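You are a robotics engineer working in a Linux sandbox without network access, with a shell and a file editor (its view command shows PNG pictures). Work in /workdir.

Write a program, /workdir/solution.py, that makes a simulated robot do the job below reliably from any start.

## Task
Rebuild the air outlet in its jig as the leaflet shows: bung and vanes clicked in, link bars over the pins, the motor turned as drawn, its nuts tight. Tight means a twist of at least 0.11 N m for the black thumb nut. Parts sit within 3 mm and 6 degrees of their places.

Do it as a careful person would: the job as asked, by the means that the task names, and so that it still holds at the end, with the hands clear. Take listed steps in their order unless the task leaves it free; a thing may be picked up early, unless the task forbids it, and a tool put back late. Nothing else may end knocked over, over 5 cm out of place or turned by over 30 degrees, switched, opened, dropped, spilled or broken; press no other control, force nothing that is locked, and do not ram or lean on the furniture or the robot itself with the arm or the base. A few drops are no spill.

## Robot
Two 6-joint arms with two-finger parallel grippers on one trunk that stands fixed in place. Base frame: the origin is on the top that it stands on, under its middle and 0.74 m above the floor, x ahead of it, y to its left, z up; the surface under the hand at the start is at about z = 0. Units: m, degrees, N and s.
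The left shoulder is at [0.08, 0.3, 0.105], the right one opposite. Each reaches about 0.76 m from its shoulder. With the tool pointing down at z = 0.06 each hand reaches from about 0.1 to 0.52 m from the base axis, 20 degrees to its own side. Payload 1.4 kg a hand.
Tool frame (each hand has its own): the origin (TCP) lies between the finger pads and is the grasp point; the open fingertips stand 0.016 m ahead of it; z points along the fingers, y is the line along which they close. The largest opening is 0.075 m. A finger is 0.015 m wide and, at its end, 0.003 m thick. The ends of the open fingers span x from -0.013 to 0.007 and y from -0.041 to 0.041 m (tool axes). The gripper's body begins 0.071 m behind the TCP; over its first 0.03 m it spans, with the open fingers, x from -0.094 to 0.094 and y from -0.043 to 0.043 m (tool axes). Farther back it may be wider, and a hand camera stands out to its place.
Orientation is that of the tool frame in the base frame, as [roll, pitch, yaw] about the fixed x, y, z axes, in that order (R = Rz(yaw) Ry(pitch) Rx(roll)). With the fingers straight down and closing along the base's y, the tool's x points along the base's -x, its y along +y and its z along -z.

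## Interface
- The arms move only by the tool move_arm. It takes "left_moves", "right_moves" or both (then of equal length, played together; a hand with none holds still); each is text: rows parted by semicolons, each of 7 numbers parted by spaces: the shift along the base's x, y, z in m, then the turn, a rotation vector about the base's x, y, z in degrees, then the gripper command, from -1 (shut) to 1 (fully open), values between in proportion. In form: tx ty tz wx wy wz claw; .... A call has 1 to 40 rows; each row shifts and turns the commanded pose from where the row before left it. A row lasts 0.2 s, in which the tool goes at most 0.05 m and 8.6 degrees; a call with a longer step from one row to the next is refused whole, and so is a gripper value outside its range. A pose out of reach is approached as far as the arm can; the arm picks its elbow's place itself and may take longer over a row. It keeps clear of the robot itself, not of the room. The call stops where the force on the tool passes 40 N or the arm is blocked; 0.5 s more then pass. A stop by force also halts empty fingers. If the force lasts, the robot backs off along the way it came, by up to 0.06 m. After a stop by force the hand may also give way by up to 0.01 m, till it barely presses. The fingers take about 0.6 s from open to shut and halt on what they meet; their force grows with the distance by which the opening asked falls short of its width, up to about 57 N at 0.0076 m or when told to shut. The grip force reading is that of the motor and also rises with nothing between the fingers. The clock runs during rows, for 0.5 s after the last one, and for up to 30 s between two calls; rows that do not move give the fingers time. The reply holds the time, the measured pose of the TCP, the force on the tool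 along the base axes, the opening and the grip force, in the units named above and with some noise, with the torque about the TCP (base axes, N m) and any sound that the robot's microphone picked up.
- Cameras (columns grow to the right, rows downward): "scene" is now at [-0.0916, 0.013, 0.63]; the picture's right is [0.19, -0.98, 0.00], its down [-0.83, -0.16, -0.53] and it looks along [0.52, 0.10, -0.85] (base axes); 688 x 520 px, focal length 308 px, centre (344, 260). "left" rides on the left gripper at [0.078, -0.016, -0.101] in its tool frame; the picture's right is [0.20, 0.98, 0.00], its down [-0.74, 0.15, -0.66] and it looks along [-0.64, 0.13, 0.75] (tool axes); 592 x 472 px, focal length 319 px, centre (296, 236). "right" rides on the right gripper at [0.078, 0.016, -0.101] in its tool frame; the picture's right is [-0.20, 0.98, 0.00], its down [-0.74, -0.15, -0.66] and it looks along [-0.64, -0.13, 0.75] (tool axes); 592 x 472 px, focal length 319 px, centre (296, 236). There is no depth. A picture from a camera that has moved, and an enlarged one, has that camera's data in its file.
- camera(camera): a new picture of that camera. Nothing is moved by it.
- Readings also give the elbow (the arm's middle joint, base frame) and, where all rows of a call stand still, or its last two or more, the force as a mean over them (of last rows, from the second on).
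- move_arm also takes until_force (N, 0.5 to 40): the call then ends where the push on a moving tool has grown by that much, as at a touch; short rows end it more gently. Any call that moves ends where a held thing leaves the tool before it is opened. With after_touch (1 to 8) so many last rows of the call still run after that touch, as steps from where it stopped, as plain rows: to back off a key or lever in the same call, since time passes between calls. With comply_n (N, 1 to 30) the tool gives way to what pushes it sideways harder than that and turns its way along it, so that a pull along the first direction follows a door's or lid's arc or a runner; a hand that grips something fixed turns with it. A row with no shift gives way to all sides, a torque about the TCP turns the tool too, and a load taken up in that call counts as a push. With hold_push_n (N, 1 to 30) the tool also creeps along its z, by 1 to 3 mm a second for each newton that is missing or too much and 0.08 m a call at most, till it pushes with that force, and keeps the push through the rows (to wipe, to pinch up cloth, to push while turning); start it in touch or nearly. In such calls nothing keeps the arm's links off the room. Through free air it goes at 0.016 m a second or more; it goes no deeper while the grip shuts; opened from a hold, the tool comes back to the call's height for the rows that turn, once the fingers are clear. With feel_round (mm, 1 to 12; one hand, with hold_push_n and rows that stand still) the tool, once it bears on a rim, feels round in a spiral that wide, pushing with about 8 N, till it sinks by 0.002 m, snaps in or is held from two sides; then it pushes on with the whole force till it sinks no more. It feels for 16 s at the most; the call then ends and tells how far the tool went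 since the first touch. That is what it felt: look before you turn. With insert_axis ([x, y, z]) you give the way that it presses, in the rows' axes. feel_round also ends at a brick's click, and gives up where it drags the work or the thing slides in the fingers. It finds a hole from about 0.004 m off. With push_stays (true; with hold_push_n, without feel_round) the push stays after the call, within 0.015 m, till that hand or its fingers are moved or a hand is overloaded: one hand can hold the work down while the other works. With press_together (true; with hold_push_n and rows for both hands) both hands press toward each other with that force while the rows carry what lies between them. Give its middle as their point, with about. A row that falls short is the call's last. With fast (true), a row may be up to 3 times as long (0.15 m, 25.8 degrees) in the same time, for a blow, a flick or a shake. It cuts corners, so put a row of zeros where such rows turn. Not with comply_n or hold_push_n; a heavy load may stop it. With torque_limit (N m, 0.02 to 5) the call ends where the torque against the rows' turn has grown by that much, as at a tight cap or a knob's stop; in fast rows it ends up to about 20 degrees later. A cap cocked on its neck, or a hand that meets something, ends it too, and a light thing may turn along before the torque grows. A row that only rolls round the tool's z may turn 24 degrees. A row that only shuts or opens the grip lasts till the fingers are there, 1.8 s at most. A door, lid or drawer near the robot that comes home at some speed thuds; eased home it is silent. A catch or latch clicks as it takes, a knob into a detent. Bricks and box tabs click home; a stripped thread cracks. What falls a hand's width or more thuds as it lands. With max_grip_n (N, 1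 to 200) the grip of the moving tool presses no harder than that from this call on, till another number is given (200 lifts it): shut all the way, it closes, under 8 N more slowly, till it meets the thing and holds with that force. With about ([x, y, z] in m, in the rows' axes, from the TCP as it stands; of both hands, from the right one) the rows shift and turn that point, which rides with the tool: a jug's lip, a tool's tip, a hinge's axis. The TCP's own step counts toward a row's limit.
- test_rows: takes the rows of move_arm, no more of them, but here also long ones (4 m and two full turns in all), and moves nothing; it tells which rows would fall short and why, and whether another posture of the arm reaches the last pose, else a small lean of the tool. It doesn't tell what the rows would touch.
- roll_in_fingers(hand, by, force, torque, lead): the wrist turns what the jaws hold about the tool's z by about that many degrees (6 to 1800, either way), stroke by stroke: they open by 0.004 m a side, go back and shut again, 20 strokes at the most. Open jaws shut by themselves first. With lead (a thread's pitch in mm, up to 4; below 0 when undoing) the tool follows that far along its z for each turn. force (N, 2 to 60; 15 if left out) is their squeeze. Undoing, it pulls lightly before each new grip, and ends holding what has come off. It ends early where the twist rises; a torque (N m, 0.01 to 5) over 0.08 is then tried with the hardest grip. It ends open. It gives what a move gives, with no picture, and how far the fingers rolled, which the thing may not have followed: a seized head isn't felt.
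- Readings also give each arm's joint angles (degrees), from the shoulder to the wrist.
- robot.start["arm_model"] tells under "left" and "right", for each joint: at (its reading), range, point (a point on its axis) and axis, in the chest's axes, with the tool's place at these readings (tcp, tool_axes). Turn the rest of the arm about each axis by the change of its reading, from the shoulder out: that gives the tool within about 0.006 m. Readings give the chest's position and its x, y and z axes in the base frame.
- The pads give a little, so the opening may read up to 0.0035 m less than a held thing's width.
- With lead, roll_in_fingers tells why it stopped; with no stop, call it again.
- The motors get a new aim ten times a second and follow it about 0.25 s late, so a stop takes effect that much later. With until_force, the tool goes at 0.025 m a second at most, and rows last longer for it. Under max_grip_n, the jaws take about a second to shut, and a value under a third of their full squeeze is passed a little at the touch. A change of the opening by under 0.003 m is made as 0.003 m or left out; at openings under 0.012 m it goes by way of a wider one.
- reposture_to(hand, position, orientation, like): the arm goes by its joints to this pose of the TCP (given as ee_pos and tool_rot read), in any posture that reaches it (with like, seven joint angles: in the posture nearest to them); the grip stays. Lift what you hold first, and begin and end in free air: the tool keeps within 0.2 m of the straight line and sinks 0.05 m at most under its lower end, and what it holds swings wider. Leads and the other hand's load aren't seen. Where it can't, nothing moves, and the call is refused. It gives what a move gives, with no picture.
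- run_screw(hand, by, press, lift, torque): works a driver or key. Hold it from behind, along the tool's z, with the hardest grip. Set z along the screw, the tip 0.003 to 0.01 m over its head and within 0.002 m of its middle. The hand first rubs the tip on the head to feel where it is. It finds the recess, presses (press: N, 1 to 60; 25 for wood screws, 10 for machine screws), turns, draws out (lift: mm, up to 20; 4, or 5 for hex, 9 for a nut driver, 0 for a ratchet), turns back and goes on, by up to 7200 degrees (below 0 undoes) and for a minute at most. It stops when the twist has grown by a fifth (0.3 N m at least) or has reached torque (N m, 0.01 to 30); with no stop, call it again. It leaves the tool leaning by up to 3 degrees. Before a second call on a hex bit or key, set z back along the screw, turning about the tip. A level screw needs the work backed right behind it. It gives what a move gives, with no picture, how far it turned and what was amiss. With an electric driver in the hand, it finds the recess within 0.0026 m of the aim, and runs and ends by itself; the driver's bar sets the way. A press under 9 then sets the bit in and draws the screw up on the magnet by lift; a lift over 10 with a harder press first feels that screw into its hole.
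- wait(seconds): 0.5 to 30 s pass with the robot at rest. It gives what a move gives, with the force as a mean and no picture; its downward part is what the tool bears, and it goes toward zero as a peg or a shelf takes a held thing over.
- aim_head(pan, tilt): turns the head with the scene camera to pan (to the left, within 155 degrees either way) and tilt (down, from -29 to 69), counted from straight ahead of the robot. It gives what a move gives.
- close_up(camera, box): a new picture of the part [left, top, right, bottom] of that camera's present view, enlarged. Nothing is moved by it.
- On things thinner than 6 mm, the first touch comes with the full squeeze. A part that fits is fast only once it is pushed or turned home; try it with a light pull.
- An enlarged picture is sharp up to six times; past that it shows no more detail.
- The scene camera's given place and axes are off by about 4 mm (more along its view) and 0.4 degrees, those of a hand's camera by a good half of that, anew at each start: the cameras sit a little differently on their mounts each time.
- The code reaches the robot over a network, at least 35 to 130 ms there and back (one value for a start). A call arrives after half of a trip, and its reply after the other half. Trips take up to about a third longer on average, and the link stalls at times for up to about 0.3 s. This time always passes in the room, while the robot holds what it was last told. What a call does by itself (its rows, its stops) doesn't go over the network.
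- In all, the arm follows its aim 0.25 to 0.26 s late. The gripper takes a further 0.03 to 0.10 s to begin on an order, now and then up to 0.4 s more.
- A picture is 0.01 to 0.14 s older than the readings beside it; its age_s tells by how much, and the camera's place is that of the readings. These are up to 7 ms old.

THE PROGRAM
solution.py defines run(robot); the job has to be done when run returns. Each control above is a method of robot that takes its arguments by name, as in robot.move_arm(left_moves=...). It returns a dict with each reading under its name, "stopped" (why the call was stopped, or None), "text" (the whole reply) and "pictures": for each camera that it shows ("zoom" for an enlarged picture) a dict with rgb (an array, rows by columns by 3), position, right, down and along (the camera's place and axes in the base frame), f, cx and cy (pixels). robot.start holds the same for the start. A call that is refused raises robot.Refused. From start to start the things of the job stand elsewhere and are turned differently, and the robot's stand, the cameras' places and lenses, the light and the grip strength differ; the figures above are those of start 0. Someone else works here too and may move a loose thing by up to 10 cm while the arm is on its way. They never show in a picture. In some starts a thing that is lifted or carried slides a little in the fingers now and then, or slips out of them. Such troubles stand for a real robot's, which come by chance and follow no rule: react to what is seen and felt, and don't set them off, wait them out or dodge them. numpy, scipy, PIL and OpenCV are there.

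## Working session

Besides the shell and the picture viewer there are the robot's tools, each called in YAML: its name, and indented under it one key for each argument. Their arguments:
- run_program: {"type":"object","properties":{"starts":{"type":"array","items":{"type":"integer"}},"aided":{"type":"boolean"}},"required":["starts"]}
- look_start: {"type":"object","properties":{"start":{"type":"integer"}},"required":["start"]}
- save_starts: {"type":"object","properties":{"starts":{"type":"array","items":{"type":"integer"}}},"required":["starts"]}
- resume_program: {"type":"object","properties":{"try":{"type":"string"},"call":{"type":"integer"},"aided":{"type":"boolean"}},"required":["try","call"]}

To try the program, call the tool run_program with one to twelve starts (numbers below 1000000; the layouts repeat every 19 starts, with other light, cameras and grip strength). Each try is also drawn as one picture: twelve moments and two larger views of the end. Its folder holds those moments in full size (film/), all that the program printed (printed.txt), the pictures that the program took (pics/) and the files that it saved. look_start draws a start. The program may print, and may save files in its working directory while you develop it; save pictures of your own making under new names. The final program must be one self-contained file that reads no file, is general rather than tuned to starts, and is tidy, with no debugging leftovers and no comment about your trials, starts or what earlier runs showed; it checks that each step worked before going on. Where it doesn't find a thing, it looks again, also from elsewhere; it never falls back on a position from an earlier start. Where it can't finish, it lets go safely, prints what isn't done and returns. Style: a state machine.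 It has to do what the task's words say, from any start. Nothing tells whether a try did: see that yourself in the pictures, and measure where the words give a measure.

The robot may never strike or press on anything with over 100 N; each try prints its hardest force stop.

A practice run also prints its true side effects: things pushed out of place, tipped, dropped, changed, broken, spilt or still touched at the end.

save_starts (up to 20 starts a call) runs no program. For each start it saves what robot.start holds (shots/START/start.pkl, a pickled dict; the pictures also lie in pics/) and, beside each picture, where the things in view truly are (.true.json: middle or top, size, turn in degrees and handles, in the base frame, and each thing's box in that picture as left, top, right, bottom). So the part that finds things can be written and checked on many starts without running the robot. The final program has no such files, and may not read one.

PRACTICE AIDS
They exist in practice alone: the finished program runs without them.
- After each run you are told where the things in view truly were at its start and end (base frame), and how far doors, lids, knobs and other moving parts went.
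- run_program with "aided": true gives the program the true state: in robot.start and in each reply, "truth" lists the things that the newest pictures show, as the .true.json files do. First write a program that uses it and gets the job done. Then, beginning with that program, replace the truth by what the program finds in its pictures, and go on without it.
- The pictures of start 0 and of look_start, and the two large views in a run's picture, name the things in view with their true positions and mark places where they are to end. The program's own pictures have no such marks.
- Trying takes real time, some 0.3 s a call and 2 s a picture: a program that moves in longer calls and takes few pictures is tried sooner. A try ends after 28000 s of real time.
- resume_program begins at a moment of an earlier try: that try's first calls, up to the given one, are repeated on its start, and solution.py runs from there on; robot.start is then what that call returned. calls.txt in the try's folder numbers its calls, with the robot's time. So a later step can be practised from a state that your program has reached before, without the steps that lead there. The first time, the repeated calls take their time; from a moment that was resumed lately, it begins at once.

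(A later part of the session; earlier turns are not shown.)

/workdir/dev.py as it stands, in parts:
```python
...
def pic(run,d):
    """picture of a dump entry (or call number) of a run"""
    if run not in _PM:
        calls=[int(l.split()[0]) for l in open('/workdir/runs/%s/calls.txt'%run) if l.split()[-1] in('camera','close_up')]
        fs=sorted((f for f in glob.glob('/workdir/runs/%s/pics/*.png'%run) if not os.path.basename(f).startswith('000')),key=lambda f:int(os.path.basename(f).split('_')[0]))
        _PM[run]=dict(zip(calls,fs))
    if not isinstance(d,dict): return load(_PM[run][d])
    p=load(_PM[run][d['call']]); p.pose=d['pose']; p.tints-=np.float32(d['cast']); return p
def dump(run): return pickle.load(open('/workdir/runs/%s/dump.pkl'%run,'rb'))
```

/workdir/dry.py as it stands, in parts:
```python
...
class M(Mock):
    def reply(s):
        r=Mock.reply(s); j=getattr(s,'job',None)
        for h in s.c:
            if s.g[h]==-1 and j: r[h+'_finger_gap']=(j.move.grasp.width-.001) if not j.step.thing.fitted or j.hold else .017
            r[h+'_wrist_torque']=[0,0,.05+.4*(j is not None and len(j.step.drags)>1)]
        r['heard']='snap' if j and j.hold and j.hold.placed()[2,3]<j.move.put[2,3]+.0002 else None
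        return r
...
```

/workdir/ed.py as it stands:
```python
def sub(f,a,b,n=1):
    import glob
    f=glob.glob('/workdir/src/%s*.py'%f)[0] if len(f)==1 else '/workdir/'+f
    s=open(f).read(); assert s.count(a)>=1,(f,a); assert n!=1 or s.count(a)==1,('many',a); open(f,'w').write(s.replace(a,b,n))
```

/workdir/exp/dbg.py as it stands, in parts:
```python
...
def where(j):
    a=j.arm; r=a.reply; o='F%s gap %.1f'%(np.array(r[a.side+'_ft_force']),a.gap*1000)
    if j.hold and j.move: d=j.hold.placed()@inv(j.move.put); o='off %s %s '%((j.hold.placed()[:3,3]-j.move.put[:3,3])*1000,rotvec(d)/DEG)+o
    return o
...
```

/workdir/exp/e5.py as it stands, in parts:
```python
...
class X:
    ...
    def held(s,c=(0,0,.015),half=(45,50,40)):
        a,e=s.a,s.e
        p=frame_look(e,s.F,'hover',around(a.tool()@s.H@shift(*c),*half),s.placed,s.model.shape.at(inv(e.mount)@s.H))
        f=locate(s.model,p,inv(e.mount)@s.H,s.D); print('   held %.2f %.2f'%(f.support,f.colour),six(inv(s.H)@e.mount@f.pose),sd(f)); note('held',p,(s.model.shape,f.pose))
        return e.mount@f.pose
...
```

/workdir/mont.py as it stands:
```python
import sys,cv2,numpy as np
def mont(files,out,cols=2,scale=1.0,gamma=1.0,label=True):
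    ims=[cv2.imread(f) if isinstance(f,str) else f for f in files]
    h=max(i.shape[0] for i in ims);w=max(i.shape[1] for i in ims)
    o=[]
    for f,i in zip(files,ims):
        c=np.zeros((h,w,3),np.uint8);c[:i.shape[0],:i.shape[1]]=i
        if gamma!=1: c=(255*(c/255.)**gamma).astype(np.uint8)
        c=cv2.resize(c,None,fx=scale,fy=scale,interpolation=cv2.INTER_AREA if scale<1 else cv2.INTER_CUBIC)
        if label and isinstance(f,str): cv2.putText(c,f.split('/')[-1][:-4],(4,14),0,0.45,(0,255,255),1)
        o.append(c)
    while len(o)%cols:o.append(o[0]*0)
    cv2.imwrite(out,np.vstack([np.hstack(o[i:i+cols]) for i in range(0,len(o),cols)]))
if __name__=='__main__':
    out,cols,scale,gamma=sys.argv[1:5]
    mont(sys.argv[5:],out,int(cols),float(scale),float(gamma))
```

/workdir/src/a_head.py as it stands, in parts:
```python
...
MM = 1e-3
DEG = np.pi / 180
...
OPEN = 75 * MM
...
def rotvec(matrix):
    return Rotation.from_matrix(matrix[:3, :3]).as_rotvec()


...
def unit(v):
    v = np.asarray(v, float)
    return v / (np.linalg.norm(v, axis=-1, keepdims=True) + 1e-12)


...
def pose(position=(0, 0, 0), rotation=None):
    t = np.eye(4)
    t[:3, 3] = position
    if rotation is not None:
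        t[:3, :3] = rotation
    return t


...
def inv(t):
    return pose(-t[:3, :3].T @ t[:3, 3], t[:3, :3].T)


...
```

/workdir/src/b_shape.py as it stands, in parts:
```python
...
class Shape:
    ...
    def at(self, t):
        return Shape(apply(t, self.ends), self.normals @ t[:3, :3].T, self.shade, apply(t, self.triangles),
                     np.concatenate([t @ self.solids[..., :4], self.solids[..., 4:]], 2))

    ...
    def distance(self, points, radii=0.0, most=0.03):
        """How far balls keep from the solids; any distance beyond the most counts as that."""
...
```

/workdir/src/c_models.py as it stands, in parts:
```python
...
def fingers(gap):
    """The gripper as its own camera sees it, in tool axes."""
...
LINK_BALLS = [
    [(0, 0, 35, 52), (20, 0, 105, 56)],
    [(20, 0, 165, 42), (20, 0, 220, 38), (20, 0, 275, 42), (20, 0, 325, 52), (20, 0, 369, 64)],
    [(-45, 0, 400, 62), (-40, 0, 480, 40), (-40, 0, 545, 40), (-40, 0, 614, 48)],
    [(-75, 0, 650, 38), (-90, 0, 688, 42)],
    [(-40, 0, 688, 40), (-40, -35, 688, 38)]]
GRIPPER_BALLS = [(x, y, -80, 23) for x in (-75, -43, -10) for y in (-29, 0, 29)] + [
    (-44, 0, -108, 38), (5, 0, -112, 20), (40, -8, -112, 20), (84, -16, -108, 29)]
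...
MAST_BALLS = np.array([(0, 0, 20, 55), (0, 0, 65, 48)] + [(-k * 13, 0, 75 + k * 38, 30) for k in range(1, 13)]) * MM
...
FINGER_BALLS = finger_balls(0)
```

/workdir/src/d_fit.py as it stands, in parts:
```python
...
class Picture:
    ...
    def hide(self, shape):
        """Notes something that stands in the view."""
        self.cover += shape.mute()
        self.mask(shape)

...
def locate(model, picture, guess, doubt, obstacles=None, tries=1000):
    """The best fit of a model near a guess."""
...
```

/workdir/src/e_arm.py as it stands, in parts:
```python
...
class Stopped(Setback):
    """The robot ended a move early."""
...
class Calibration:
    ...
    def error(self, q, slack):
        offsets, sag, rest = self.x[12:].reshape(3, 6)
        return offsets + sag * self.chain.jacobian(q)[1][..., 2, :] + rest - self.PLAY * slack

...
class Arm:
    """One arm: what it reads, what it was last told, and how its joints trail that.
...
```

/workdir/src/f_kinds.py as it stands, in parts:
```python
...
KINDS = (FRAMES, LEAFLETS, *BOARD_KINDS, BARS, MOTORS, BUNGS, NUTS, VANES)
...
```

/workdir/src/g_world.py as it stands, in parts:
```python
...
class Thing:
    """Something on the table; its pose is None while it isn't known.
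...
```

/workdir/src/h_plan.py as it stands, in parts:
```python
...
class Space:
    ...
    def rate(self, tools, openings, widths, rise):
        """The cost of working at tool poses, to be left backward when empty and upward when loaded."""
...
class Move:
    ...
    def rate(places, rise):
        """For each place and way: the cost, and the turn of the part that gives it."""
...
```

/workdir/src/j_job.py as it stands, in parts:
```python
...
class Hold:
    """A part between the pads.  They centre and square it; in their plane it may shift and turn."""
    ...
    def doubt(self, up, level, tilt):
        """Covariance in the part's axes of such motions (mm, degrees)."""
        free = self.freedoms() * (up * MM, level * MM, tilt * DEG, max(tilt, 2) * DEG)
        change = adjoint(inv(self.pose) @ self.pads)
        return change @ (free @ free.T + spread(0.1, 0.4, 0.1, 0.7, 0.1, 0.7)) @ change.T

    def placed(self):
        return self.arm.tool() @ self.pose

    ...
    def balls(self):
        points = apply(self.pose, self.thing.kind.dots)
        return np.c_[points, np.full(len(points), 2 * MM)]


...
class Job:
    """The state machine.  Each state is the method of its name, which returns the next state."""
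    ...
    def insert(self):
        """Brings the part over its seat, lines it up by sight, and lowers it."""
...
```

View /workdir/tmp/m.png

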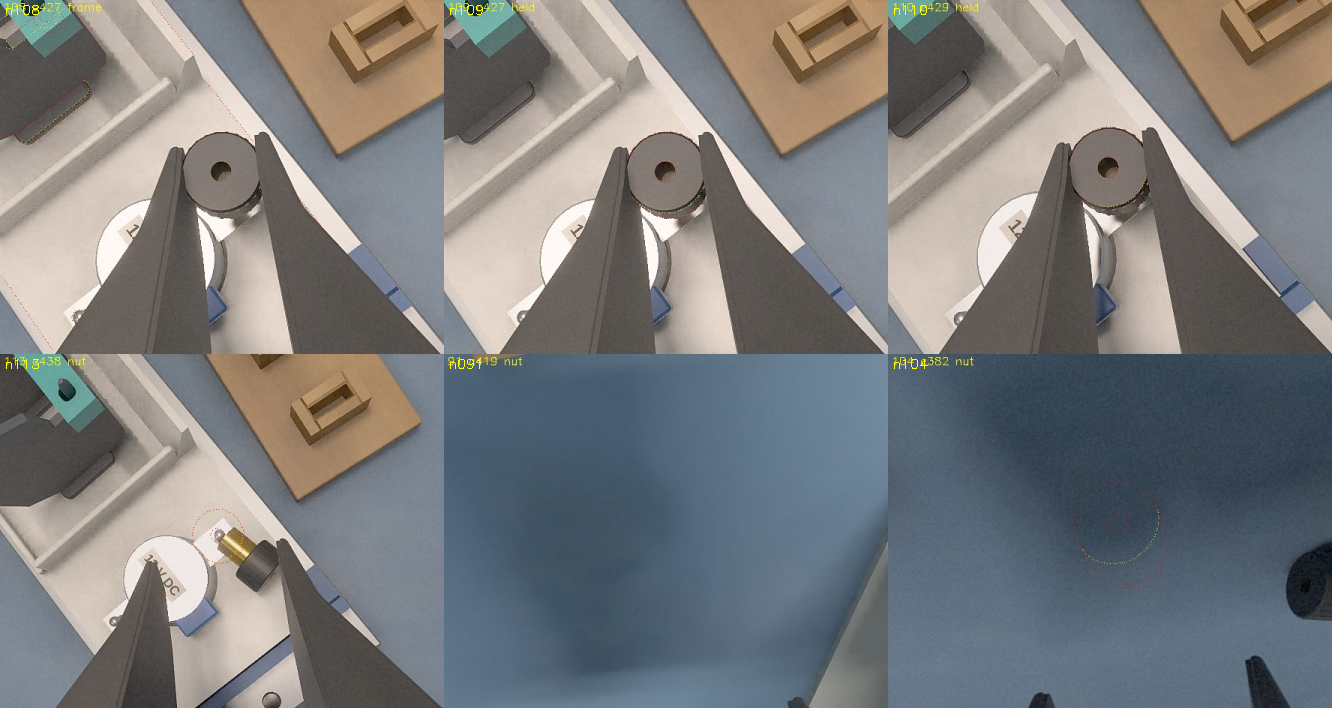

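```bash
cd /workdir; cat > tmp/held.py <<'E'
import sys; sys.path[:0]=['.','tmp']
from dev import *
from multiprocessing import Pool
class A:
    def __init__(s,T): s.T=T
    def tool(s): return s.T
def one(a):
    run,d=a
    p=pic(run,d); k=next(k for k in KINDS if k.name==d['kind']); p.hide(fingers(d['gap']).at(inv(d['mount'])))
    h=Hold.__new__(Hold); h.arm=A(p.pose@inv(d['mount'])); h.grasp=next(g for g in k.grasps if np.allclose(g.pose,d['grasp'])); h.thing=Thing(k); h.pads=inv(h.grasp.pose)@h.grasp.pads; h.pose=d['H0']
    out=[]
    for db in ((1,1,1.5),(5,1.5,4),(8,6,12)):
        f=locate(k.model,p,inv(d['mount'])@h.pose,h.doubt(*db)); H=d['mount']@f.pose
        out.append((f.support,f.colour,(h.arm.T@H-h.placed())[:3,3]*1000,np.linalg.norm(rotvec(inv(h.pose)@H))/DEG))
    return run,d['call'],k.name,out
J=[(r[5:],d) for r in sorted(glob.glob('runs/%s_*'%sys.argv[1])) for d in dump(r[5:]) if d['what']=='held']
with Pool(2) as P: R=P.map(one,J,8)
pickle.dump(R,open('tmp/held.pkl','wb')); print(len(R))
for k in KINDS:
    v=[o[0][0] for r,c,n,o in R if n==k.name]
    if v: print(k.name,len(v),np.percentile(v,[0,5,25,50,95]))
for r,c,n,o in R:
    if any(np.linalg.norm(x[2]-o[0][2])>1.3 and x[0]>o[0][0]+.01 for x in o[1:]): print(r[-2:],c,n,*['%.2f/%.2f %s %.0f'%(x[0],x[1],x[2].round(1),x[3]) for x in o],sep=' | ')
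E
time python3 tmp/held.py 023
```

```text
412
link bar 48 [0.47 0.95 0.98 0.99 1.  ]
motor 35 [0.4  0.75 0.79 0.81 0.9 ]
bung 28 [0.78 0.81 0.84 0.9  0.97]
nut 89 [0.76 0.8  0.9  0.94 1.  ]
vane 212 [0.81 0.85 0.89 0.91 0.96]
20 | 203 | vane | 0.90/0.69 [-0.1  0.   0.1] 0 | 0.90/0.69 [-0.1 -0.   0.1] 0 | 0.94/0.71 [ 1.1  0.1 -1.2] 1
20 | 301 | vane | 0.86/0.69 [-0.1  0.   0. ] 0 | 0.90/0.68 [ 0.9 -0.1 -1. ] 1 | 0.88/0.68 [ 1.  -0.1 -1.2] 1
21 | 159 | vane | 0.93/0.53 [ 1.4 -1.9 -0.1] 0 | 0.93/0.53 [ 3.4 -1.6 -2.4] 1 | 0.97/0.54 [ 4.1 -1.5 -3.3] 1
21 | 238 | vane | 0.86/0.57 [-0.3 -0.3 -1.7] 1 | 0.91/0.62 [ 1.8 -0.1 -3.9] 2 | 0.89/0.62 [ 1.9 -0.1 -3.9] 2
21 | 754 | nut | 0.81/0.43 [-0.1  0.1  0.4] 0 | 0.83/0.43 [-0.1  0.1  0.6] 0 | 0.83/0.45 [ 7.3 -3.3 -5. ] 15
23 | 143 | vane | 0.88/0.65 [-0. -0.  0.] 0 | 0.91/0.68 [ 0.3 -0.  -0.2] 0 | 0.89/0.68 [ 1.3 -0.1 -1.2] 0
23 | 170 | vane | 0.90/0.71 [ 0.1 -0.   0.1] 0 | 0.95/0.72 [ 0.8 -0.1 -0.9] 1 | 0.96/0.73 [ 1.  -0.1 -1. ] 1
23 | 238 | vane | 0.93/0.64 [-0.1  0.1  0.5] 0 | 0.95/0.64 [-0.1  0.1  0.6] 0 | 0.95/0.63 [ 1.  -0.  -0.8] 1
23 | 429 | nut | 0.95/0.40 [-0.1 -0.2  0.6] 0 | 0.95/0.40 [-0.1 -0.2  0.7] 0 | 0.96/0.40 [-0.4 -0.4 -1.9] 3
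23 | 466 | nut | 0.91/0.33 [-0.2 -0.1  0.4] 0 | 0.91/0.35 [-0.5 -0.3 -1.9] 3 | 0.95/0.35 [-0.5 -0.3 -2. ] 3
23 | 468 | nut | 0.93/0.41 [-0.1 -0.1  0.5] 0 | 0.93/0.40 [-0.1 -0.2  0.7] 0 | 0.94/0.40 [ 2.4  4.3 -1.8] 11
23 | 625 | nut | 0.96/0.41 [-0.5 -0.1  0. ] 1 | 0.94/0.41 [-0.8 -0.1 -1.9] 2 | 1.00/0.41 [-0.9 -0.2 -1.8] 3
24 | 411 | nut | 0.94/0.44 [-0.8 -0.2 -0.8] 0 | 0.96/0.44 [-1.1 -0.7 -3.9] 3 | 0.96/0.44 [-1.1 -0.7 -4. ] 4
24 | 785 | nut | 0.96/0.32 [-0.1 -0.1  0.4] 1 | 0.98/0.32 [-0.2 -0.4 -1.5] 2 | 0.98/0.32 [-0.2 -0.6 -1.5] 3
26 | 726 | nut | 0.98/0.30 [-0.3 -0.6 -0.1] 1 | 1.00/0.32 [-0.6 -0.9 -2.2] 3 | 1.00/0.32 [-0.6 -0.9 -2.2] 3
26 | 728 | nut | 0.96/0.24 [-0.1 -0.2  0.6] 0 | 0.96/0.26 [-0.3 -0.6 -1.3] 3 | 0.98/0.25 [ 1.   6.  -6.2] 10
27 | 478 | nut | 0.92/0.18 [-0.3 -0.7  0.1] 1 | 0.96/0.21 [-0.5 -0.9 -2. ] 2 | 0.94/0.21 [-0.5 -1.  -2. ] 2
27 | 480 | nut | 0.94/0.26 [-0.  -0.1  0.4] 0 | 1.00/0.27 [-0.3 -0.5 -1.5] 3 | 0.98/0.27 [-0.3 -0.5 -1.6] 3
28 | 419 | link bar | 0.47/0.68 [0.6 1.4 6.1] 3 | 0.67/0.68 [0.3 1.2 9.5] 2 | 0.99/0.64 [-0.3 10.7 11.2] 1
29 | 195 | vane | 0.86/0.59 [ 1.9 -0.2  0.5] 0 | 0.88/0.57 [ 2.5 -0.2  0.1] 0 | 0.90/0.58 [ 3.  -0.1 -0.8] 0
29 | 436 | nut | 0.93/0.61 [-0.6 -0.5 -0.2] 1 | 0.96/0.62 [-0.5 -0.5 -0.5] 1 | 0.95/0.68 [ 0.1 -0.4 -1.5] 4
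30 | 237 | vane | 0.89/0.64 [-0.1 -0.   0.1] 0 | 0.93/0.64 [-0.1 -0.   0.1] 0 | 0.91/0.64 [ 1.6 -0.2 -1.6] 1
30 | 304 | vane | 0.88/0.62 [-0.3 -0.   0.1] 0 | 0.90/0.62 [-0.6  0.   0.5] 0 | 0.91/0.58 [-1.6  0.1  1.8] 1
30 | 713 | motor | 0.40/0.59 [-0.3 -0.7  1.7] 2 | 0.88/0.81 [2.5 2.1 1.6] 18 | 0.90/0.81 [2.5 2.1 1.7] 18
31 | 122 | vane | 0.90/0.57 [-0.   0.   0.1] 0 | 0.95/0.62 [ 1.2  0.1 -0.9] 1 | 0.92/0.62 [ 1.4  0.1 -1.1] 1
31 | 143 | vane | 0.92/0.62 [-0.2  0.1 -0.3] 0 | 0.96/0.67 [ 0.6  0.1 -1.2] 1 | 0.95/0.67 [ 0.8  0.2 -1.4] 1
31 | 252 | vane | 0.92/0.56 [-0.2  0.   0.2] 0 | 0.93/0.59 [ 1.  -0.1 -1.4] 1 | 0.93/0.56 [-0.3  0.   0.3] 0
31 | 424 | nut | 0.96/0.31 [-0.4 -1.  -0.4] 1 | 1.00/0.30 [-0.7 -1.3 -2.5] 3 | 0.98/0.30 [-0.7 -1.2 -2.6] 3
31 | 529 | nut | 0.92/0.74 [ 1.1  0.4 -1. ] 0 | 0.95/0.75 [ 1.7  0.6 -1.7] 0 | 1.00/0.75 [ 2.2  0.8 -2.2] 1
32 | 92 | vane | 0.89/0.61 [ 0. -0. -0.] 0 | 0.87/0.61 [ 0.7  0.  -0.8] 0 | 0.91/0.61 [ 1.   0.1 -1.3] 1
32 | 439 | nut | 0.97/0.31 [-0.5 -0.6 -0.7] 1 | 1.00/0.31 [-0.8 -0.5 -2.9] 2 | 1.00/0.31 [-0.8 -0.5 -2.9] 2
32 | 441 | nut | 0.91/0.34 [-0.1 -0.1  0.2] 0 | 0.95/0.35 [-0.5 -0.2 -1.9] 3 | 0.95/0.35 [-0.5 -0.3 -1.9] 4
real	2m32.416s
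user	4m52.956s
sys	0m4.039s
```

```bash
cd /workdir; for r in 23 25 27; do echo == $r; grep -E "swing (90>-90|[0-9]+>[0-9]+ )" runs/023_start$r/log.txt | grep -v ">90 " | sed -E 's/ +/ /g; s/swing //; s/F\[.*//' | awk '{printf "%s | ", $0} END{print ""}' | sed -E 's/M \[[^]]* ([-0-9.]+) ?\]/M\1/g' | cut -c1-2600; done; python3 - <<'E'
from dev import *
R=[]
for n in (23,25,27,31,24):
    for d in dump('023_start%d'%n):
        if d['what']=='follow' and d['free']:
            R.append(np.abs(d['true']-d['path'][-1]).max()/DEG)
print(np.percentile(R,[50,90,99,99.8,100]))
E
```

```text
== 23
 482 90>-90 at -88 M5. off [-2.1 -2.4 -1.7]  |  487 90>-90 at -88 M9. off [-2.1 -0.6 0.7]  |  492 90>-90 at -88 M7. off [-1.6 -0.6 0.5]  |  497 90>-90 at 72 M-10. off [ 0.7 0.2 -2.3]  |  502 90>84 at 85 M2. off [-1.3 0.6 -2. ]  |  503 84>78 at 79 M7. off [-0.8 0.5 -2. ]  |  504 78>72 at 73 M7. off [-1.4 0.6 -2. ]  |  505 72>66 at 67 M5. off [-1. 0.9 -1.9]  |  506 66>60 at 61 M5. off [-1. 1.1 -1.9]  |  507 60>54 at 55 M5. off [-1. 0.9 -2. ]  |  508 54>48 at 49 M5. off [-0.9 0.8 -2. ]  |  509 48>42 at 43 M9. off [-0.8 0.8 -2.1]  |  510 42>36 at 37 M10. off [-1.2 0.8 -2.1]  |  511 36>30 at 31 M5. off [-1.2 0.4 -2. ]  |  512 30>24 at 25 M6. off [-0.6 0.6 -2.2]  |  513 24>18 at 19 M6. off [-1.3 0.5 -1.7]  |  514 18>12 at 13 M10. off [-1.8 0.4 -1.6]  |  515 12>6 at 7 M6. off [-1.3 0.1 -2. ]  |  516 6>0 at 1 M7. off [-0.5 0.1 -1.9]  |  522 90>-90 at -88 M6. off [-0.3 0.8 -0.3]  |  527 90>-90 at 76 M-7. off [ 0.6 1.1 -0.6]  |  532 90>84 at 85 M9. off [-2.2 -0.3 -1.8]  |  533 84>78 at 79 M6. off [-2.2 -0. -1.7]  |  534 78>72 at 73 M11. off [-2.3 0.2 -1.5]  |  535 72>66 at 67 M11. off [-2.2 0.4 -1.7]  |  536 66>60 at 61 M7. off [-2.2 0.8 -1.7]  |  537 60>54 at 55 M5. off [-2.3 0.6 -1.8]  |  538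 54>48 at 49 M7. off [-2.3 1. -1.9]  |  539 48>42 at 43 M8. off [-2.1 1.4 -1.8]  |  540 42>36 at 37 M4. off [-1.8 1. -1.4]  |  541 36>30 at 31 M5. off [-1.3 0.7 -1.6]  |  542 30>24 at 25 M6. off [-2.1 0.7 -1.6]  |  543 24>18 at 19 M4. off [-1.5 0.5 -1.1]  |  544 18>12 at 13 M4. off [-2.1 0.9 -1.6]  |  545 12>6 at 7 M6. off [-1.4 0.8 -1.5]  |  546 6>0 at 1 M4. off [-1.3 1. -1.5]  |  552 90>-90 at -87 M6. off [-0.4 1. -0.3]  |  557 90>-90 at -88 M6. off [-0.4 0.9 0.2]  |  562 90>-90 at -87 M8. off [-0.6 -0.3 -0.1]  |  567 90>-90 at -88 M8. off [-0.7 -0.5 -0. ]  |  572 90>-90 at -88 M1. off [-0.7 0.6 0.2]  |  577 90>-90 at -88 M3. off [-0.4 1. -0.5]  |  582 90>-90 at -84 M-12. off [-0.8 1. -0.5]  |  587 90>84 at 86 M14. off [-0.5 -1.5 -0.7]  |  588 84>78 at 80 M20. off [-1.9 -0.7 -1.3]  |  589 78>72 at 74 M26. off [-2.4 -0.8 -1.3]  |  590 72>66 at 69 M23. off [-2.5 -0.4 -1.2]  |  591 66>60 at 63 M27. off [-2.6 -0.7 -1. ]  |  592 60>54 at 57 M33. off [-2.8 -0.3 -1. ]  |  643 90>-90 at -89 M5. off [-1.9 1.4 1.5]  |  648 90>-90 at -89 M8. off [-1.2 1.2 3.9]  |  653 90>-90 at -89 M6. off [-1.1 0.4 -1.3]  |  658 90>-90 at -89 M9. off [-0.8 0.1 0.5]  |  663 90>-90 at -89 M3. off [-1. 0.8 -0.1]  |  668 90>-90 at -89 M5. off [-1.4 1.3 -0.4]  |  673 90>-90 at -89 M6. off [-1.4 -0.6 -1. ]  |  678 90>-90 at -89 M4. off [-1. 1.4 0.1]  |  683 90>-90 at -90 M6. off [-0.9 -0.1 -1. ]  |  688 9
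== 25
 464 90>-90 at -89 M9. off [0.4 0.4 1.9]  |  469 90>-90 at -88 M5. off [-0.3 0.6 3.2]  |  474 90>-90 at -89 M5. off [0.8 0. 0.1]  |  479 90>-90 at -88 M7. off [ 0.3 0.6 -0.9]  |  484 90>-90 at -88 M4. off [-0.1 0.2 0.9]  |  489 90>-90 at -88 M6. off [ 0. -0.2 -1.2]  |  494 90>-90 at -89 M7. off [-0.5 1.2 0.7]  |  499 90>-90 at -88 M5. off [ 0.5 -0.3 1.1]  |  504 90>-90 at -88 M10. off [-0.5 0.2 -0.3]  |  509 90>-90 at -88 M3. off [-0.6 -0.6 1.7]  |  514 90>-90 at 76 M-7. off [-0.4 1.3 0.1]  |  519 90>84 at 85 M5. off [-2.1 -1.7 -3.3]  |  520 84>78 at 78 M8. off [-2. -1. -3.2]  |  521 78>72 at 73 M8. off [-2. -0.6 -3.3]  |  522 72>66 at 66 M6. off [-2.4 -0. -3.2]  |  523 66>60 at 60 M6. off [-1.3 0.4 -3.2]  |  524 60>54 at 55 M7. off [-2.5 0.1 -1.6]  |  525 54>48 at 49 M6. off [-2.6 0.1 -3. ]  |  526 48>42 at 42 M9. off [-2.5 0.3 -3. ]  |  527 42>36 at 36 M10. off [-2.5 0.2 -2.7]  |  528 36>30 at 31 M7. off [-2.5 0.3 -3. ]  |  529 30>24 at 25 M7. off [-2.8 0.6 -2. ]  |  530 24>18 at 18 M4. off [-2.6 0.4 -3. ]  |  531 18>12 at 13 M5. off [-1.1 1.1 -1.8]  |  532 12>6 at 7 M9. off [-1.4 0.9 -1.4]  |  533 6>0 at 1 M6. off [-1.4 0.8 -1.4]  |  539 90>-90 at -88 M6. off [-0.5 1.2 3. ]  |  544 90>-90 at 79 M-6. off [-0.6 1.7 0.6]  |  549 90>84 at 84 M8. off [-1.4 -1.9 -3.8]  |  550 84>78 at 78 M9. off [-2.4 -1.6 -3.8]  |  551 78>72 at 72 M7. off [-1.6 -0.6 -3.8]  |  552 72>66 at 66 M8. off [-2.3 -0.5 -1.9]  |  553 66>60 at 60 M8. off [-2.8 -0.4 -3.8]  |  554 60>54 at 54 M4. off [-3.2 -0.8 -3.7]  |  555 54>48 at 48 M9. off [-1.6 -0.3 -3.5]  |  556 48>42 at 42 M6. off [-2.5 -0.4 -3. ]  |  557 42>36 at 36 M4. off [-3.6 0.2 -3.3]  |  558 36>30 at 30 M6. off [-2.8 0.7 -2.6]  |  559 30>24 at 24 M7. off [-3.1 0.2 -1.5]  |  560 24>18 at 19 M13. off [-1.9 0.2 -3.4]  |  561 18>12 at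 12 M6. off [-1.8 0.2 -2.9]  |  562 12>6 at 7 M13. off [-2. 0.6 -2.5]  |  563 6>0 at 1 M13. off [-1.7 0.5 -2.5]  |  569 90>-90 at 61 M-18. off [-1.7 0.4 0.3]  |  574 90>84 at 86 M32. off [-1.3 -1.9 -2.4]  |  605 90>-90 at -88 M5. off [-0.2 -0.3 0.2]  |  610 90>-90 at -88 M8. off [-0.9 0.5 1.8]  |  615 90>-90 at -88 M9. off [-0.4 -0.4 -1. ]  |  620 90>-90 at -88 M4. off [-0.7 0.3 -0.1]  |  625 90>-90 at -88 M8. off [-1.3 1.3 0.4]  |  630 90>-90 at -88 M8. off [-0.6 1. 0.1]  |  635 90>-90 at -88 M2. off [-0.9 1.5 -0. ]  |  640 90>-90 at -88 M6. off [0. 0.1 0.5]  |  645 90>-90 at -88 M6. off [-1.2 1.7 -0.9]  |  650 90>-90 at -89 M8. off [-0.1 0.3 1.2]  |  655 90>-90 at -88 M4. off [ 0.1 0.2 -0.2]  |  660 90>-90 at -88 M10. off [-1.6 1. 0.2]  |  665 90>-90 at 44 M-11. off [-0.8 -0.1 0.9]  |  670 90>
== 27
 495 90>-90 at -88 M3. off [-0.6 0.4 1.9]  |  500 90>-90 at -88 M6. off [-0.4 -0.2 -5.5]  |  505 90>-90 at -88 M5. off [-0.1 -0.5 0.2]  |  510 90>-90 at 55 M-2. off [ 0.9 2.5 -0.1]  |  515 90>84 at 85 M7. off [-1.3 0.5 -4.8]  |  516 84>78 at 79 M4. off [-1.3 0.4 -4.6]  |  517 78>72 at 73 M5. off [-0.9 0.1 -4.3]  |  518 72>66 at 67 M6. off [-1.3 -0.3 -4.1]  |  519 66>60 at 61 M8. off [-0.9 0.1 -4.1]  |  520 60>54 at 55 M2. off [-0.6 -0.4 -3.8]  |  521 54>48 at 49 M6. off [ 0.3 -0.3 -3.5]  |  522 48>42 at 43 M5. off [-1. -0.8 -3.5]  |  523 42>36 at 37 M8. off [-1. -1. -3.5]  |  524 36>30 at 31 M3. off [ 0.3 -0.7 -3.5]  |  525 30>24 at 25 M7. off [-0.6 -0.8 -3.3]  |  526 24>18 at 19 M8. off [-0.5 -0.9 -3.3]  |  527 18>12 at 13 M5. off [-1. -1.4 -2.9]  |  528 12>6 at 7 M8. off [-0.6 -1.2 -3.3]  |  529 6>0 at 1 M8. off [-0.5 -1.3 -3. ]  |  535 90>-90 at -88 M5. off [-0.6 -0.6 0.8]  |  540 90>-90 at 80 M-5. off [ 0.7 0.5 -1.2]  |  545 90>84 at 85 M5. off [-1.3 0.2 -3.7]  |  546 84>78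 at 79 M7. off [-1.2 0.3 -3.4]  |  547 78>72 at 72 M10. off [-0.3 0.1 -3.1]  |  548 72>66 at 67 M8. off [-0.6 -0.2 -3.1]  |  549 66>60 at 61 M2. off [-0.1 -0.1 -3. ]  |  550 60>54 at 55 M9. off [-1.2 -0.6 -2.9]  |  551 54>48 at 48 M4. off [-0.1 -0.4 -2.9]  |  552 48>42 at 42 M10. off [-0.3 -0.3 -2.9]  |  553 42>36 at 37 M5. off [-0.9 -0.4 -2.6]  |  554 36>30 at 30 M6. off [ 0.3 -0.3 -2.6]  |  555 30>24 at 25 M5. off [-0.8 -0.6 -2.7]  |  556 24>18 at 18 M7. off [ 0.4 -0.5 -2.6]  |  557 18>12 at 12 M5. off [-0.3 -0.1 -2.1]  |  558 12>6 at 6 M4. off [-0.9 -0.4 -2. ]  |  559 6>0 at 1 M5. off [-0.9 -0.5 -1.9]  |  565 90>-90 at 73 M-5. off [ 0.7 -0.6 1. ]  |  570 90>84 at 85 M5. off [-2. 0.2 -3.2]  |  571 84>78 at 79 M3. off [-1.5 0.4 -3.1]  |  572 78>72 at 72 M7. off [-0.3 0.2 -2.8]  |  573 72>66 at 67 M8. off [-0.7 -0.3 -2.7]  |  574 66>60 at 61 M2. off [-0.1 -0.1 -2.7]  |  575 60>54 at 55 M7. off [-0. -0.3 -2.6]  |  576 54>48 at 49 M9. off [-0.4 -0.4 -2.4]  |  577 48>42 at 42 M6. off [ 0.1 -0.4 -2.5]  |  578 42>36 at 37 M3. off [-0.1 -0.4 -2.5]  |  579 36>30 at 30 M3. off [ 0.3 -0.2 -2.5]  |  580 30>24 at 24 M5. off [-0.6 -0.5 -2.5]  |  581 24>18 at 18 M6. off [-0.6 -0.6 -2.5]  |  582 18>12 at 12 M10. off [-0.4 -0.5 -2.5]  |  583 12>6 at 6 M8. off [ 0.1 -0.3 -2.4]  |  584 6>0 at 0 M8. off [ 0.2 -0.6 -2.4]  |  590 90>-90 at -88 M3. off [-0.5 -0.6 0.7]  |  595 90>-90 at 72 M-5. off [ 0.3 1. -1.1]  |  600 90>84 at 85 M7. off [-1.6 0.4 -3. ]  |  601 84>78 at 79 M10. off [-1.4 0.5 -2.9]  |  602 78>72 at 73 M8. off [-1.3 0.5 -2.8]  |  603 72>66 at 66 M9. off [-0.7 0.5 -2.8]  |  604 66>60 at
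[0.47 1.21 3.17 3.57 4.2 ]
```

```bash
cd /workdir; cp -r src tmp/src_ctx8a; python3 - <<'E'
from ed import sub
# --- shared random numbers
sub('a','OPEN = 75 * MM\n','OPEN = 75 * MM\nRANDOM = np.random.default_rng(0)\n')
sub('d','''    random = np.random.default_rng(0)
    root =''','''    root =''')
sub('d','''    random = np.random.default_rng(0)
    name,''','''    name,''')
sub('d','random.','RANDOM.',-1)
sub('h','''        random = np.random.default_rng(0)
''','')
sub('h','random.','RANDOM.',-1)
# --- A: aim bookkeeping
sub('e','''            stopped = self.reply["stopped"]
            if stopped:
                self.lose_aim("the measured one" in stopped)
                raise Stopped(stopped)

    def lose_aim(self, at_tool):
        """After a stop the aim is where the tool is, or else it is set there."""
        self.aim = self.motors.tool(self.q)
        if not at_tool:
''','''            trouble = self.reply["stopped"] or ("out of reach" in self.reply["text"] and "a pose is out of reach")
            if trouble:
                self.reset_aim()
                raise Stopped(trouble)

    def reset_aim(self):
        """Sets an aim that is no longer known to where the tool is."""
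        self.aim = self.motors.tool(self.q)
        with suppress(self.robot.Refused):
''')
sub('e','''        if free:
            last_leg''','''        if free and np.abs(angles[-1] - self.q).max() > 4 * DEG:
            self.reset_aim()
        elif free:
            last_leg''')
sub('e','''        self.clicked = False
        self.take''','''        self.clicked, self.trail = False, []
        self.take''')
# --- B: the robot's own guard
sub('c','''

def finger_balls''','''
# The robot turns an arm aside before it enters these balls round the mast and the arms' feet.
GUARD_BALLS = np.r_[MAST_BALLS + (0, 0, 0, 15 * MM), MAST_BALLS[:1] + (0, 0, 0, 24 * MM),
                    np.array([(60, foot + y, 29, 59) for foot in (-300, 300) for y in range(-84, 85, 42)]) * MM]


def finger_balls''')
sub('h','''                      MAST_BALLS + (0, 0, 0, 0.008 + 0.022 * caution)]''','''                      MAST_BALLS + (0, 0, 0, 0.008)]''')
sub('h','''        trunk, moving = sum(map(len, LINK_BALLS[:2])), sum(map(len, LINK_BALLS))
        own = np.linalg.norm(middles[..., moving:, None, :] - middles[..., None, :trunk, :], axis=-1)
        own = (own - radii[moving:, None] - radii[:trunk]).min((-1, -2))
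        middles, radii = middles[..., 3:, :], radii[3:] + self.caution * np.minimum(0.35 * radii[3:], 6 * MM) - 0.5 * MM
        return np.min([self.solids.distance(middles, radii).min(-1), (middles[..., 2] - radii).min(-1) - floor, own], 0)
''','''        own = spacing(middles[..., self.HAND, :], radii[self.HAND], middles[..., self.TRUNK, :], radii[self.TRUNK])
        middles, radii = middles[..., 3:, :], radii[3:]
        radii = radii + self.caution * np.minimum(0.35 * radii, 6 * MM) - 0.5 * MM
        return np.min([self.solids.distance(middles, radii).min(-1), (middles[..., 2] - radii).min(-1) - floor,
                       own, self.leeway(q)], 0)

    def leeway(self, q):
        """How far postures keep from where the robot, going by its readings, would turn the arm aside."""
        middles, radii = self.arm.motors.balls(q - self.arm.calibration.error(q, 0), OPEN / 2)
        outer = middles[..., self.GUARDED, :], (radii - 0.012 * (radii > 0.03))[self.GUARDED]
        guard = spacing(*outer, GUARD_BALLS[:, :3], GUARD_BALLS[:, 3])
        own = spacing(outer[0][..., 4:, :], outer[1][4:], middles[..., self.TRUNK, :], radii[self.TRUNK] + 0.016)
        return np.minimum(guard, own) - 0.003 - 0.011 * self.caution
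''')
sub('h','''    SIGHT = unit((-78, 0, 101))
''','''    SIGHT = unit((-78, 0, 101))
    TRUNK, HAND, GUARDED = slice(7), slice(15, None), np.r_[7:24, 28:88:5]
''')
sub('h','''class Space:''','''def spacing(middles, radii, others, other_radii):
    """The narrowest gap between two sets of balls."""
    squares = (np.sum(middles ** 2, -1)[..., None] + np.sum(others ** 2, -1)[..., None, :]
               - 2 * middles @ others.swapaxes(-1, -2))
    return (np.sqrt(np.abs(squares)) - radii[:, None] - other_radii).min((-1, -2))


class Space:''')
# --- D: shun postures
sub('h','''    def rate(self, tools, openings, widths, rise):
        """The cost of working at tool poses, to be left backward when empty and upward when loaded."""''','''    def rate(self, tools, openings, widths, rise):
        """The cost of working at tool poses, to be left backward when empty and upward when loaded.

        Postures like those in which the arm has just had a mishap cost more.
        """''')
sub('h','''        cost[ok] = np.where(clear > 0, np.maximum(0, excess).sum(0), np.inf)
        return cost''','''        cost[ok] = np.where(clear > 0, np.maximum(0, excess).sum(0), np.inf)
        for posture in self.arm.mishaps:
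            cost += 2 * np.exp(-np.sum((q[0] - posture) ** 2, -1) / (25 * DEG) ** 2)
        return cost''')
sub('e','self.clicked, self.trail = False, []','self.clicked, self.trail, self.mishaps = False, [], []')
sub('h','''        for share in (1, 0.3):''','''        for share in (1, 0.3):''')
E
python3 - <<'E'
from dev import *
print(len(FINGER_BALLS),sum(map(len,LINK_BALLS)),len(GRIPPER_BALLS))
from fr4 import B,F,c,st
class R: start=st
a=Arm(R,'right'); s=Space.__new__(Space); s.arm=a; s.caution=0
QB=np.array([b[1] for b in B]); QF=np.array(F)
k=lambda Q:Q[c.balls(Q,.0375)[0][:,:,1].max(1)<.1]
print(np.percentile(s.leeway(k(QB))*1000+3,[1,10,50,75,90,95,99,100]),np.percentile(s.leeway(k(QF))*1000+3,[.1,1,5]), s.leeway(Job.PARK))
E
```

```text
60 15 13
[[0.06, -0.3], [0.06, -0.3], [0.06, -0.3], [0.06, -0.3], [0.06, -0.3], [0.06, -0.3], [0.06, -0.3], [0.06, -0.3], [0.06, -0.3], [0.06, -0.3], [0.06, -0.3], [0.06, -0.3], [0.06, -0.3], [0.06, -0.3], [0.06, -0.3], [0.06, -0.3], [0.06, -0.3], [0.06, -0.3], [0.06, -0.3]]
[('every row is in reach', 675), ("right hand would fall short: row #, #, # (row #: the arm would meet the robot's body; short by # m and # degre", 126), ("right hand would fall short: row # (row #: the arm would meet the robot's body; short by # m and # degrees; no", 124), ("right hand would fall short: row #, # (row #: the arm would meet the robot's body; short by # m and # degrees;", 123), ("right hand would fall short: row #, #, #, #, # (row #: the arm would meet the robot's body; short by # m and #", 120), ("right hand would fall short: row #, #, #, # (row #: the arm would meet the robot's body; short by # m and # de", 115), ("right hand would fall short: row #, #, #, #, #, # (row #: the arm would meet the robot's body; short by # m an", 105), ("right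 hand would fall short: row #, #, #, #, #, #, #, # (row #: the arm would meet the robot's body; short by ", 100)]
[-31.07 -17.5   -4.94   1.17  36.09  54.16  65.48  73.99] [-24.75 -14.72  -1.83] 0.1594776884040714
```

```bash
cd /workdir; cat > tmp/lee.py <<'E'
import sys; sys.path.insert(0,'.')
from dev import *
import io,contextlib
with contextlib.redirect_stdout(io.StringIO()): from fr4 import B,F,c,st
class R: start=st
a=Arm(R,'right'); s=Space.__new__(Space); s.arm=a; s.caution=0
QB=np.array([b[1] for b in B]); QF=np.array(F)
k=lambda Q:Q[c.balls(Q,.0375)[0][:,:,1].max(1)<.1]
QB=k(QB); l=s.leeway(QB)*1000+3
print(np.percentile(l,[1,10,50,75,90,95,99,100]),np.percentile(s.leeway(k(QF))*1000+3,[.1,1,5]), s.leeway(Job.PARK))
import collections
C=collections.defaultdict(list)
for q in QB[l>12]:
    m,r=c.balls(q,.0375); O=np.r_[GUARD_BALLS,np.c_[m[:7],r[:7]+.016]]
    d=np.linalg.norm(m[11:,None]-O[:,:3],axis=2)-r[11:,None]-O[:,3]; i,j=np.unravel_index(d.argmin(),d.shape); C[i+11,j].append(d.min()*1000)
for key,v in sorted(C.items()): print(key,len(v),np.percentile(v,[0,50,100]))
E
python3 tmp/lee.py
```

```text
[-31.07 -17.5   -4.94   1.17  36.09  54.16  65.48  73.99] [-24.75 -14.72  -1.83] 0.1594776884040714
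(np.int64(27), np.int64(1)) 6 [-38.14 -35.51 -31.  ]
(np.int64(27), np.int64(2)) 8 [-37.86 -30.66 -24.48]
(np.int64(27), np.int64(3)) 6 [-35.65 -30.64 -26.99]
(np.int64(27), np.int64(4)) 8 [-38.69 -30.3  -25.86]
(np.int64(27), np.int64(5)) 2 [-33.27 -30.31 -27.36]
(np.int64(27), np.int64(6)) 3 [-33.78 -30.13 -28.86]
(np.int64(27), np.int64(7)) 1 [-32.4 -32.4 -32.4]
(np.int64(27), np.int64(8)) 1 [-32.62 -32.62 -32.62]
(np.int64(27), np.int64(9)) 1 [-31.17 -31.17 -31.17]
(np.int64(27), np.int64(14)) 4 [-39.72 -32.44 -29.67]
(np.int64(27), np.int64(15)) 3 [-30.59 -29.86 -21.85]
(np.int64(27), np.int64(19)) 5 [-36.74 -32.43 -21.79]
(np.int64(27), np.int64(26)) 129 [-42.72 -33.45 -21.46]
(np.int64(27), np.int64(27)) 27 [-31.87 -27.3  -19.64]
(np.int64(27), np.int64(28)) 1 [-27.49 -27.49 -27.49]
```

```bash
cd /workdir; python3 - <<'E'
from ed import sub
sub('h','''    TRUNK, HAND, GUARDED = slice(7), slice(15, None), np.r_[7:24, 28:88:5]
''','''    # Among an arm's balls: those of its foot and upper arm, those of its hand, those that the robot
    # itself guards, and how much slimmer it takes the links, the gripper, the camera and the fingers.
    TRUNK, HAND, GUARDED = slice(7), slice(15, None), np.r_[7:28, 28:88:5]
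    SLIMMER = np.repeat([12, 0, 25, 0], [15, 9, 4, 60]) * MM
''')
sub('h','(radii - 0.012 * (radii > 0.03))[self.GUARDED]','(radii - self.SLIMMER)[self.GUARDED]')
E
python3 tmp/lee.py
```

```text
[-31.07 -17.57  -7.06  -3.1    0.22   1.96   4.97  10.29] [-24.75 -14.78  -3.87] 0.09820688363846666
```

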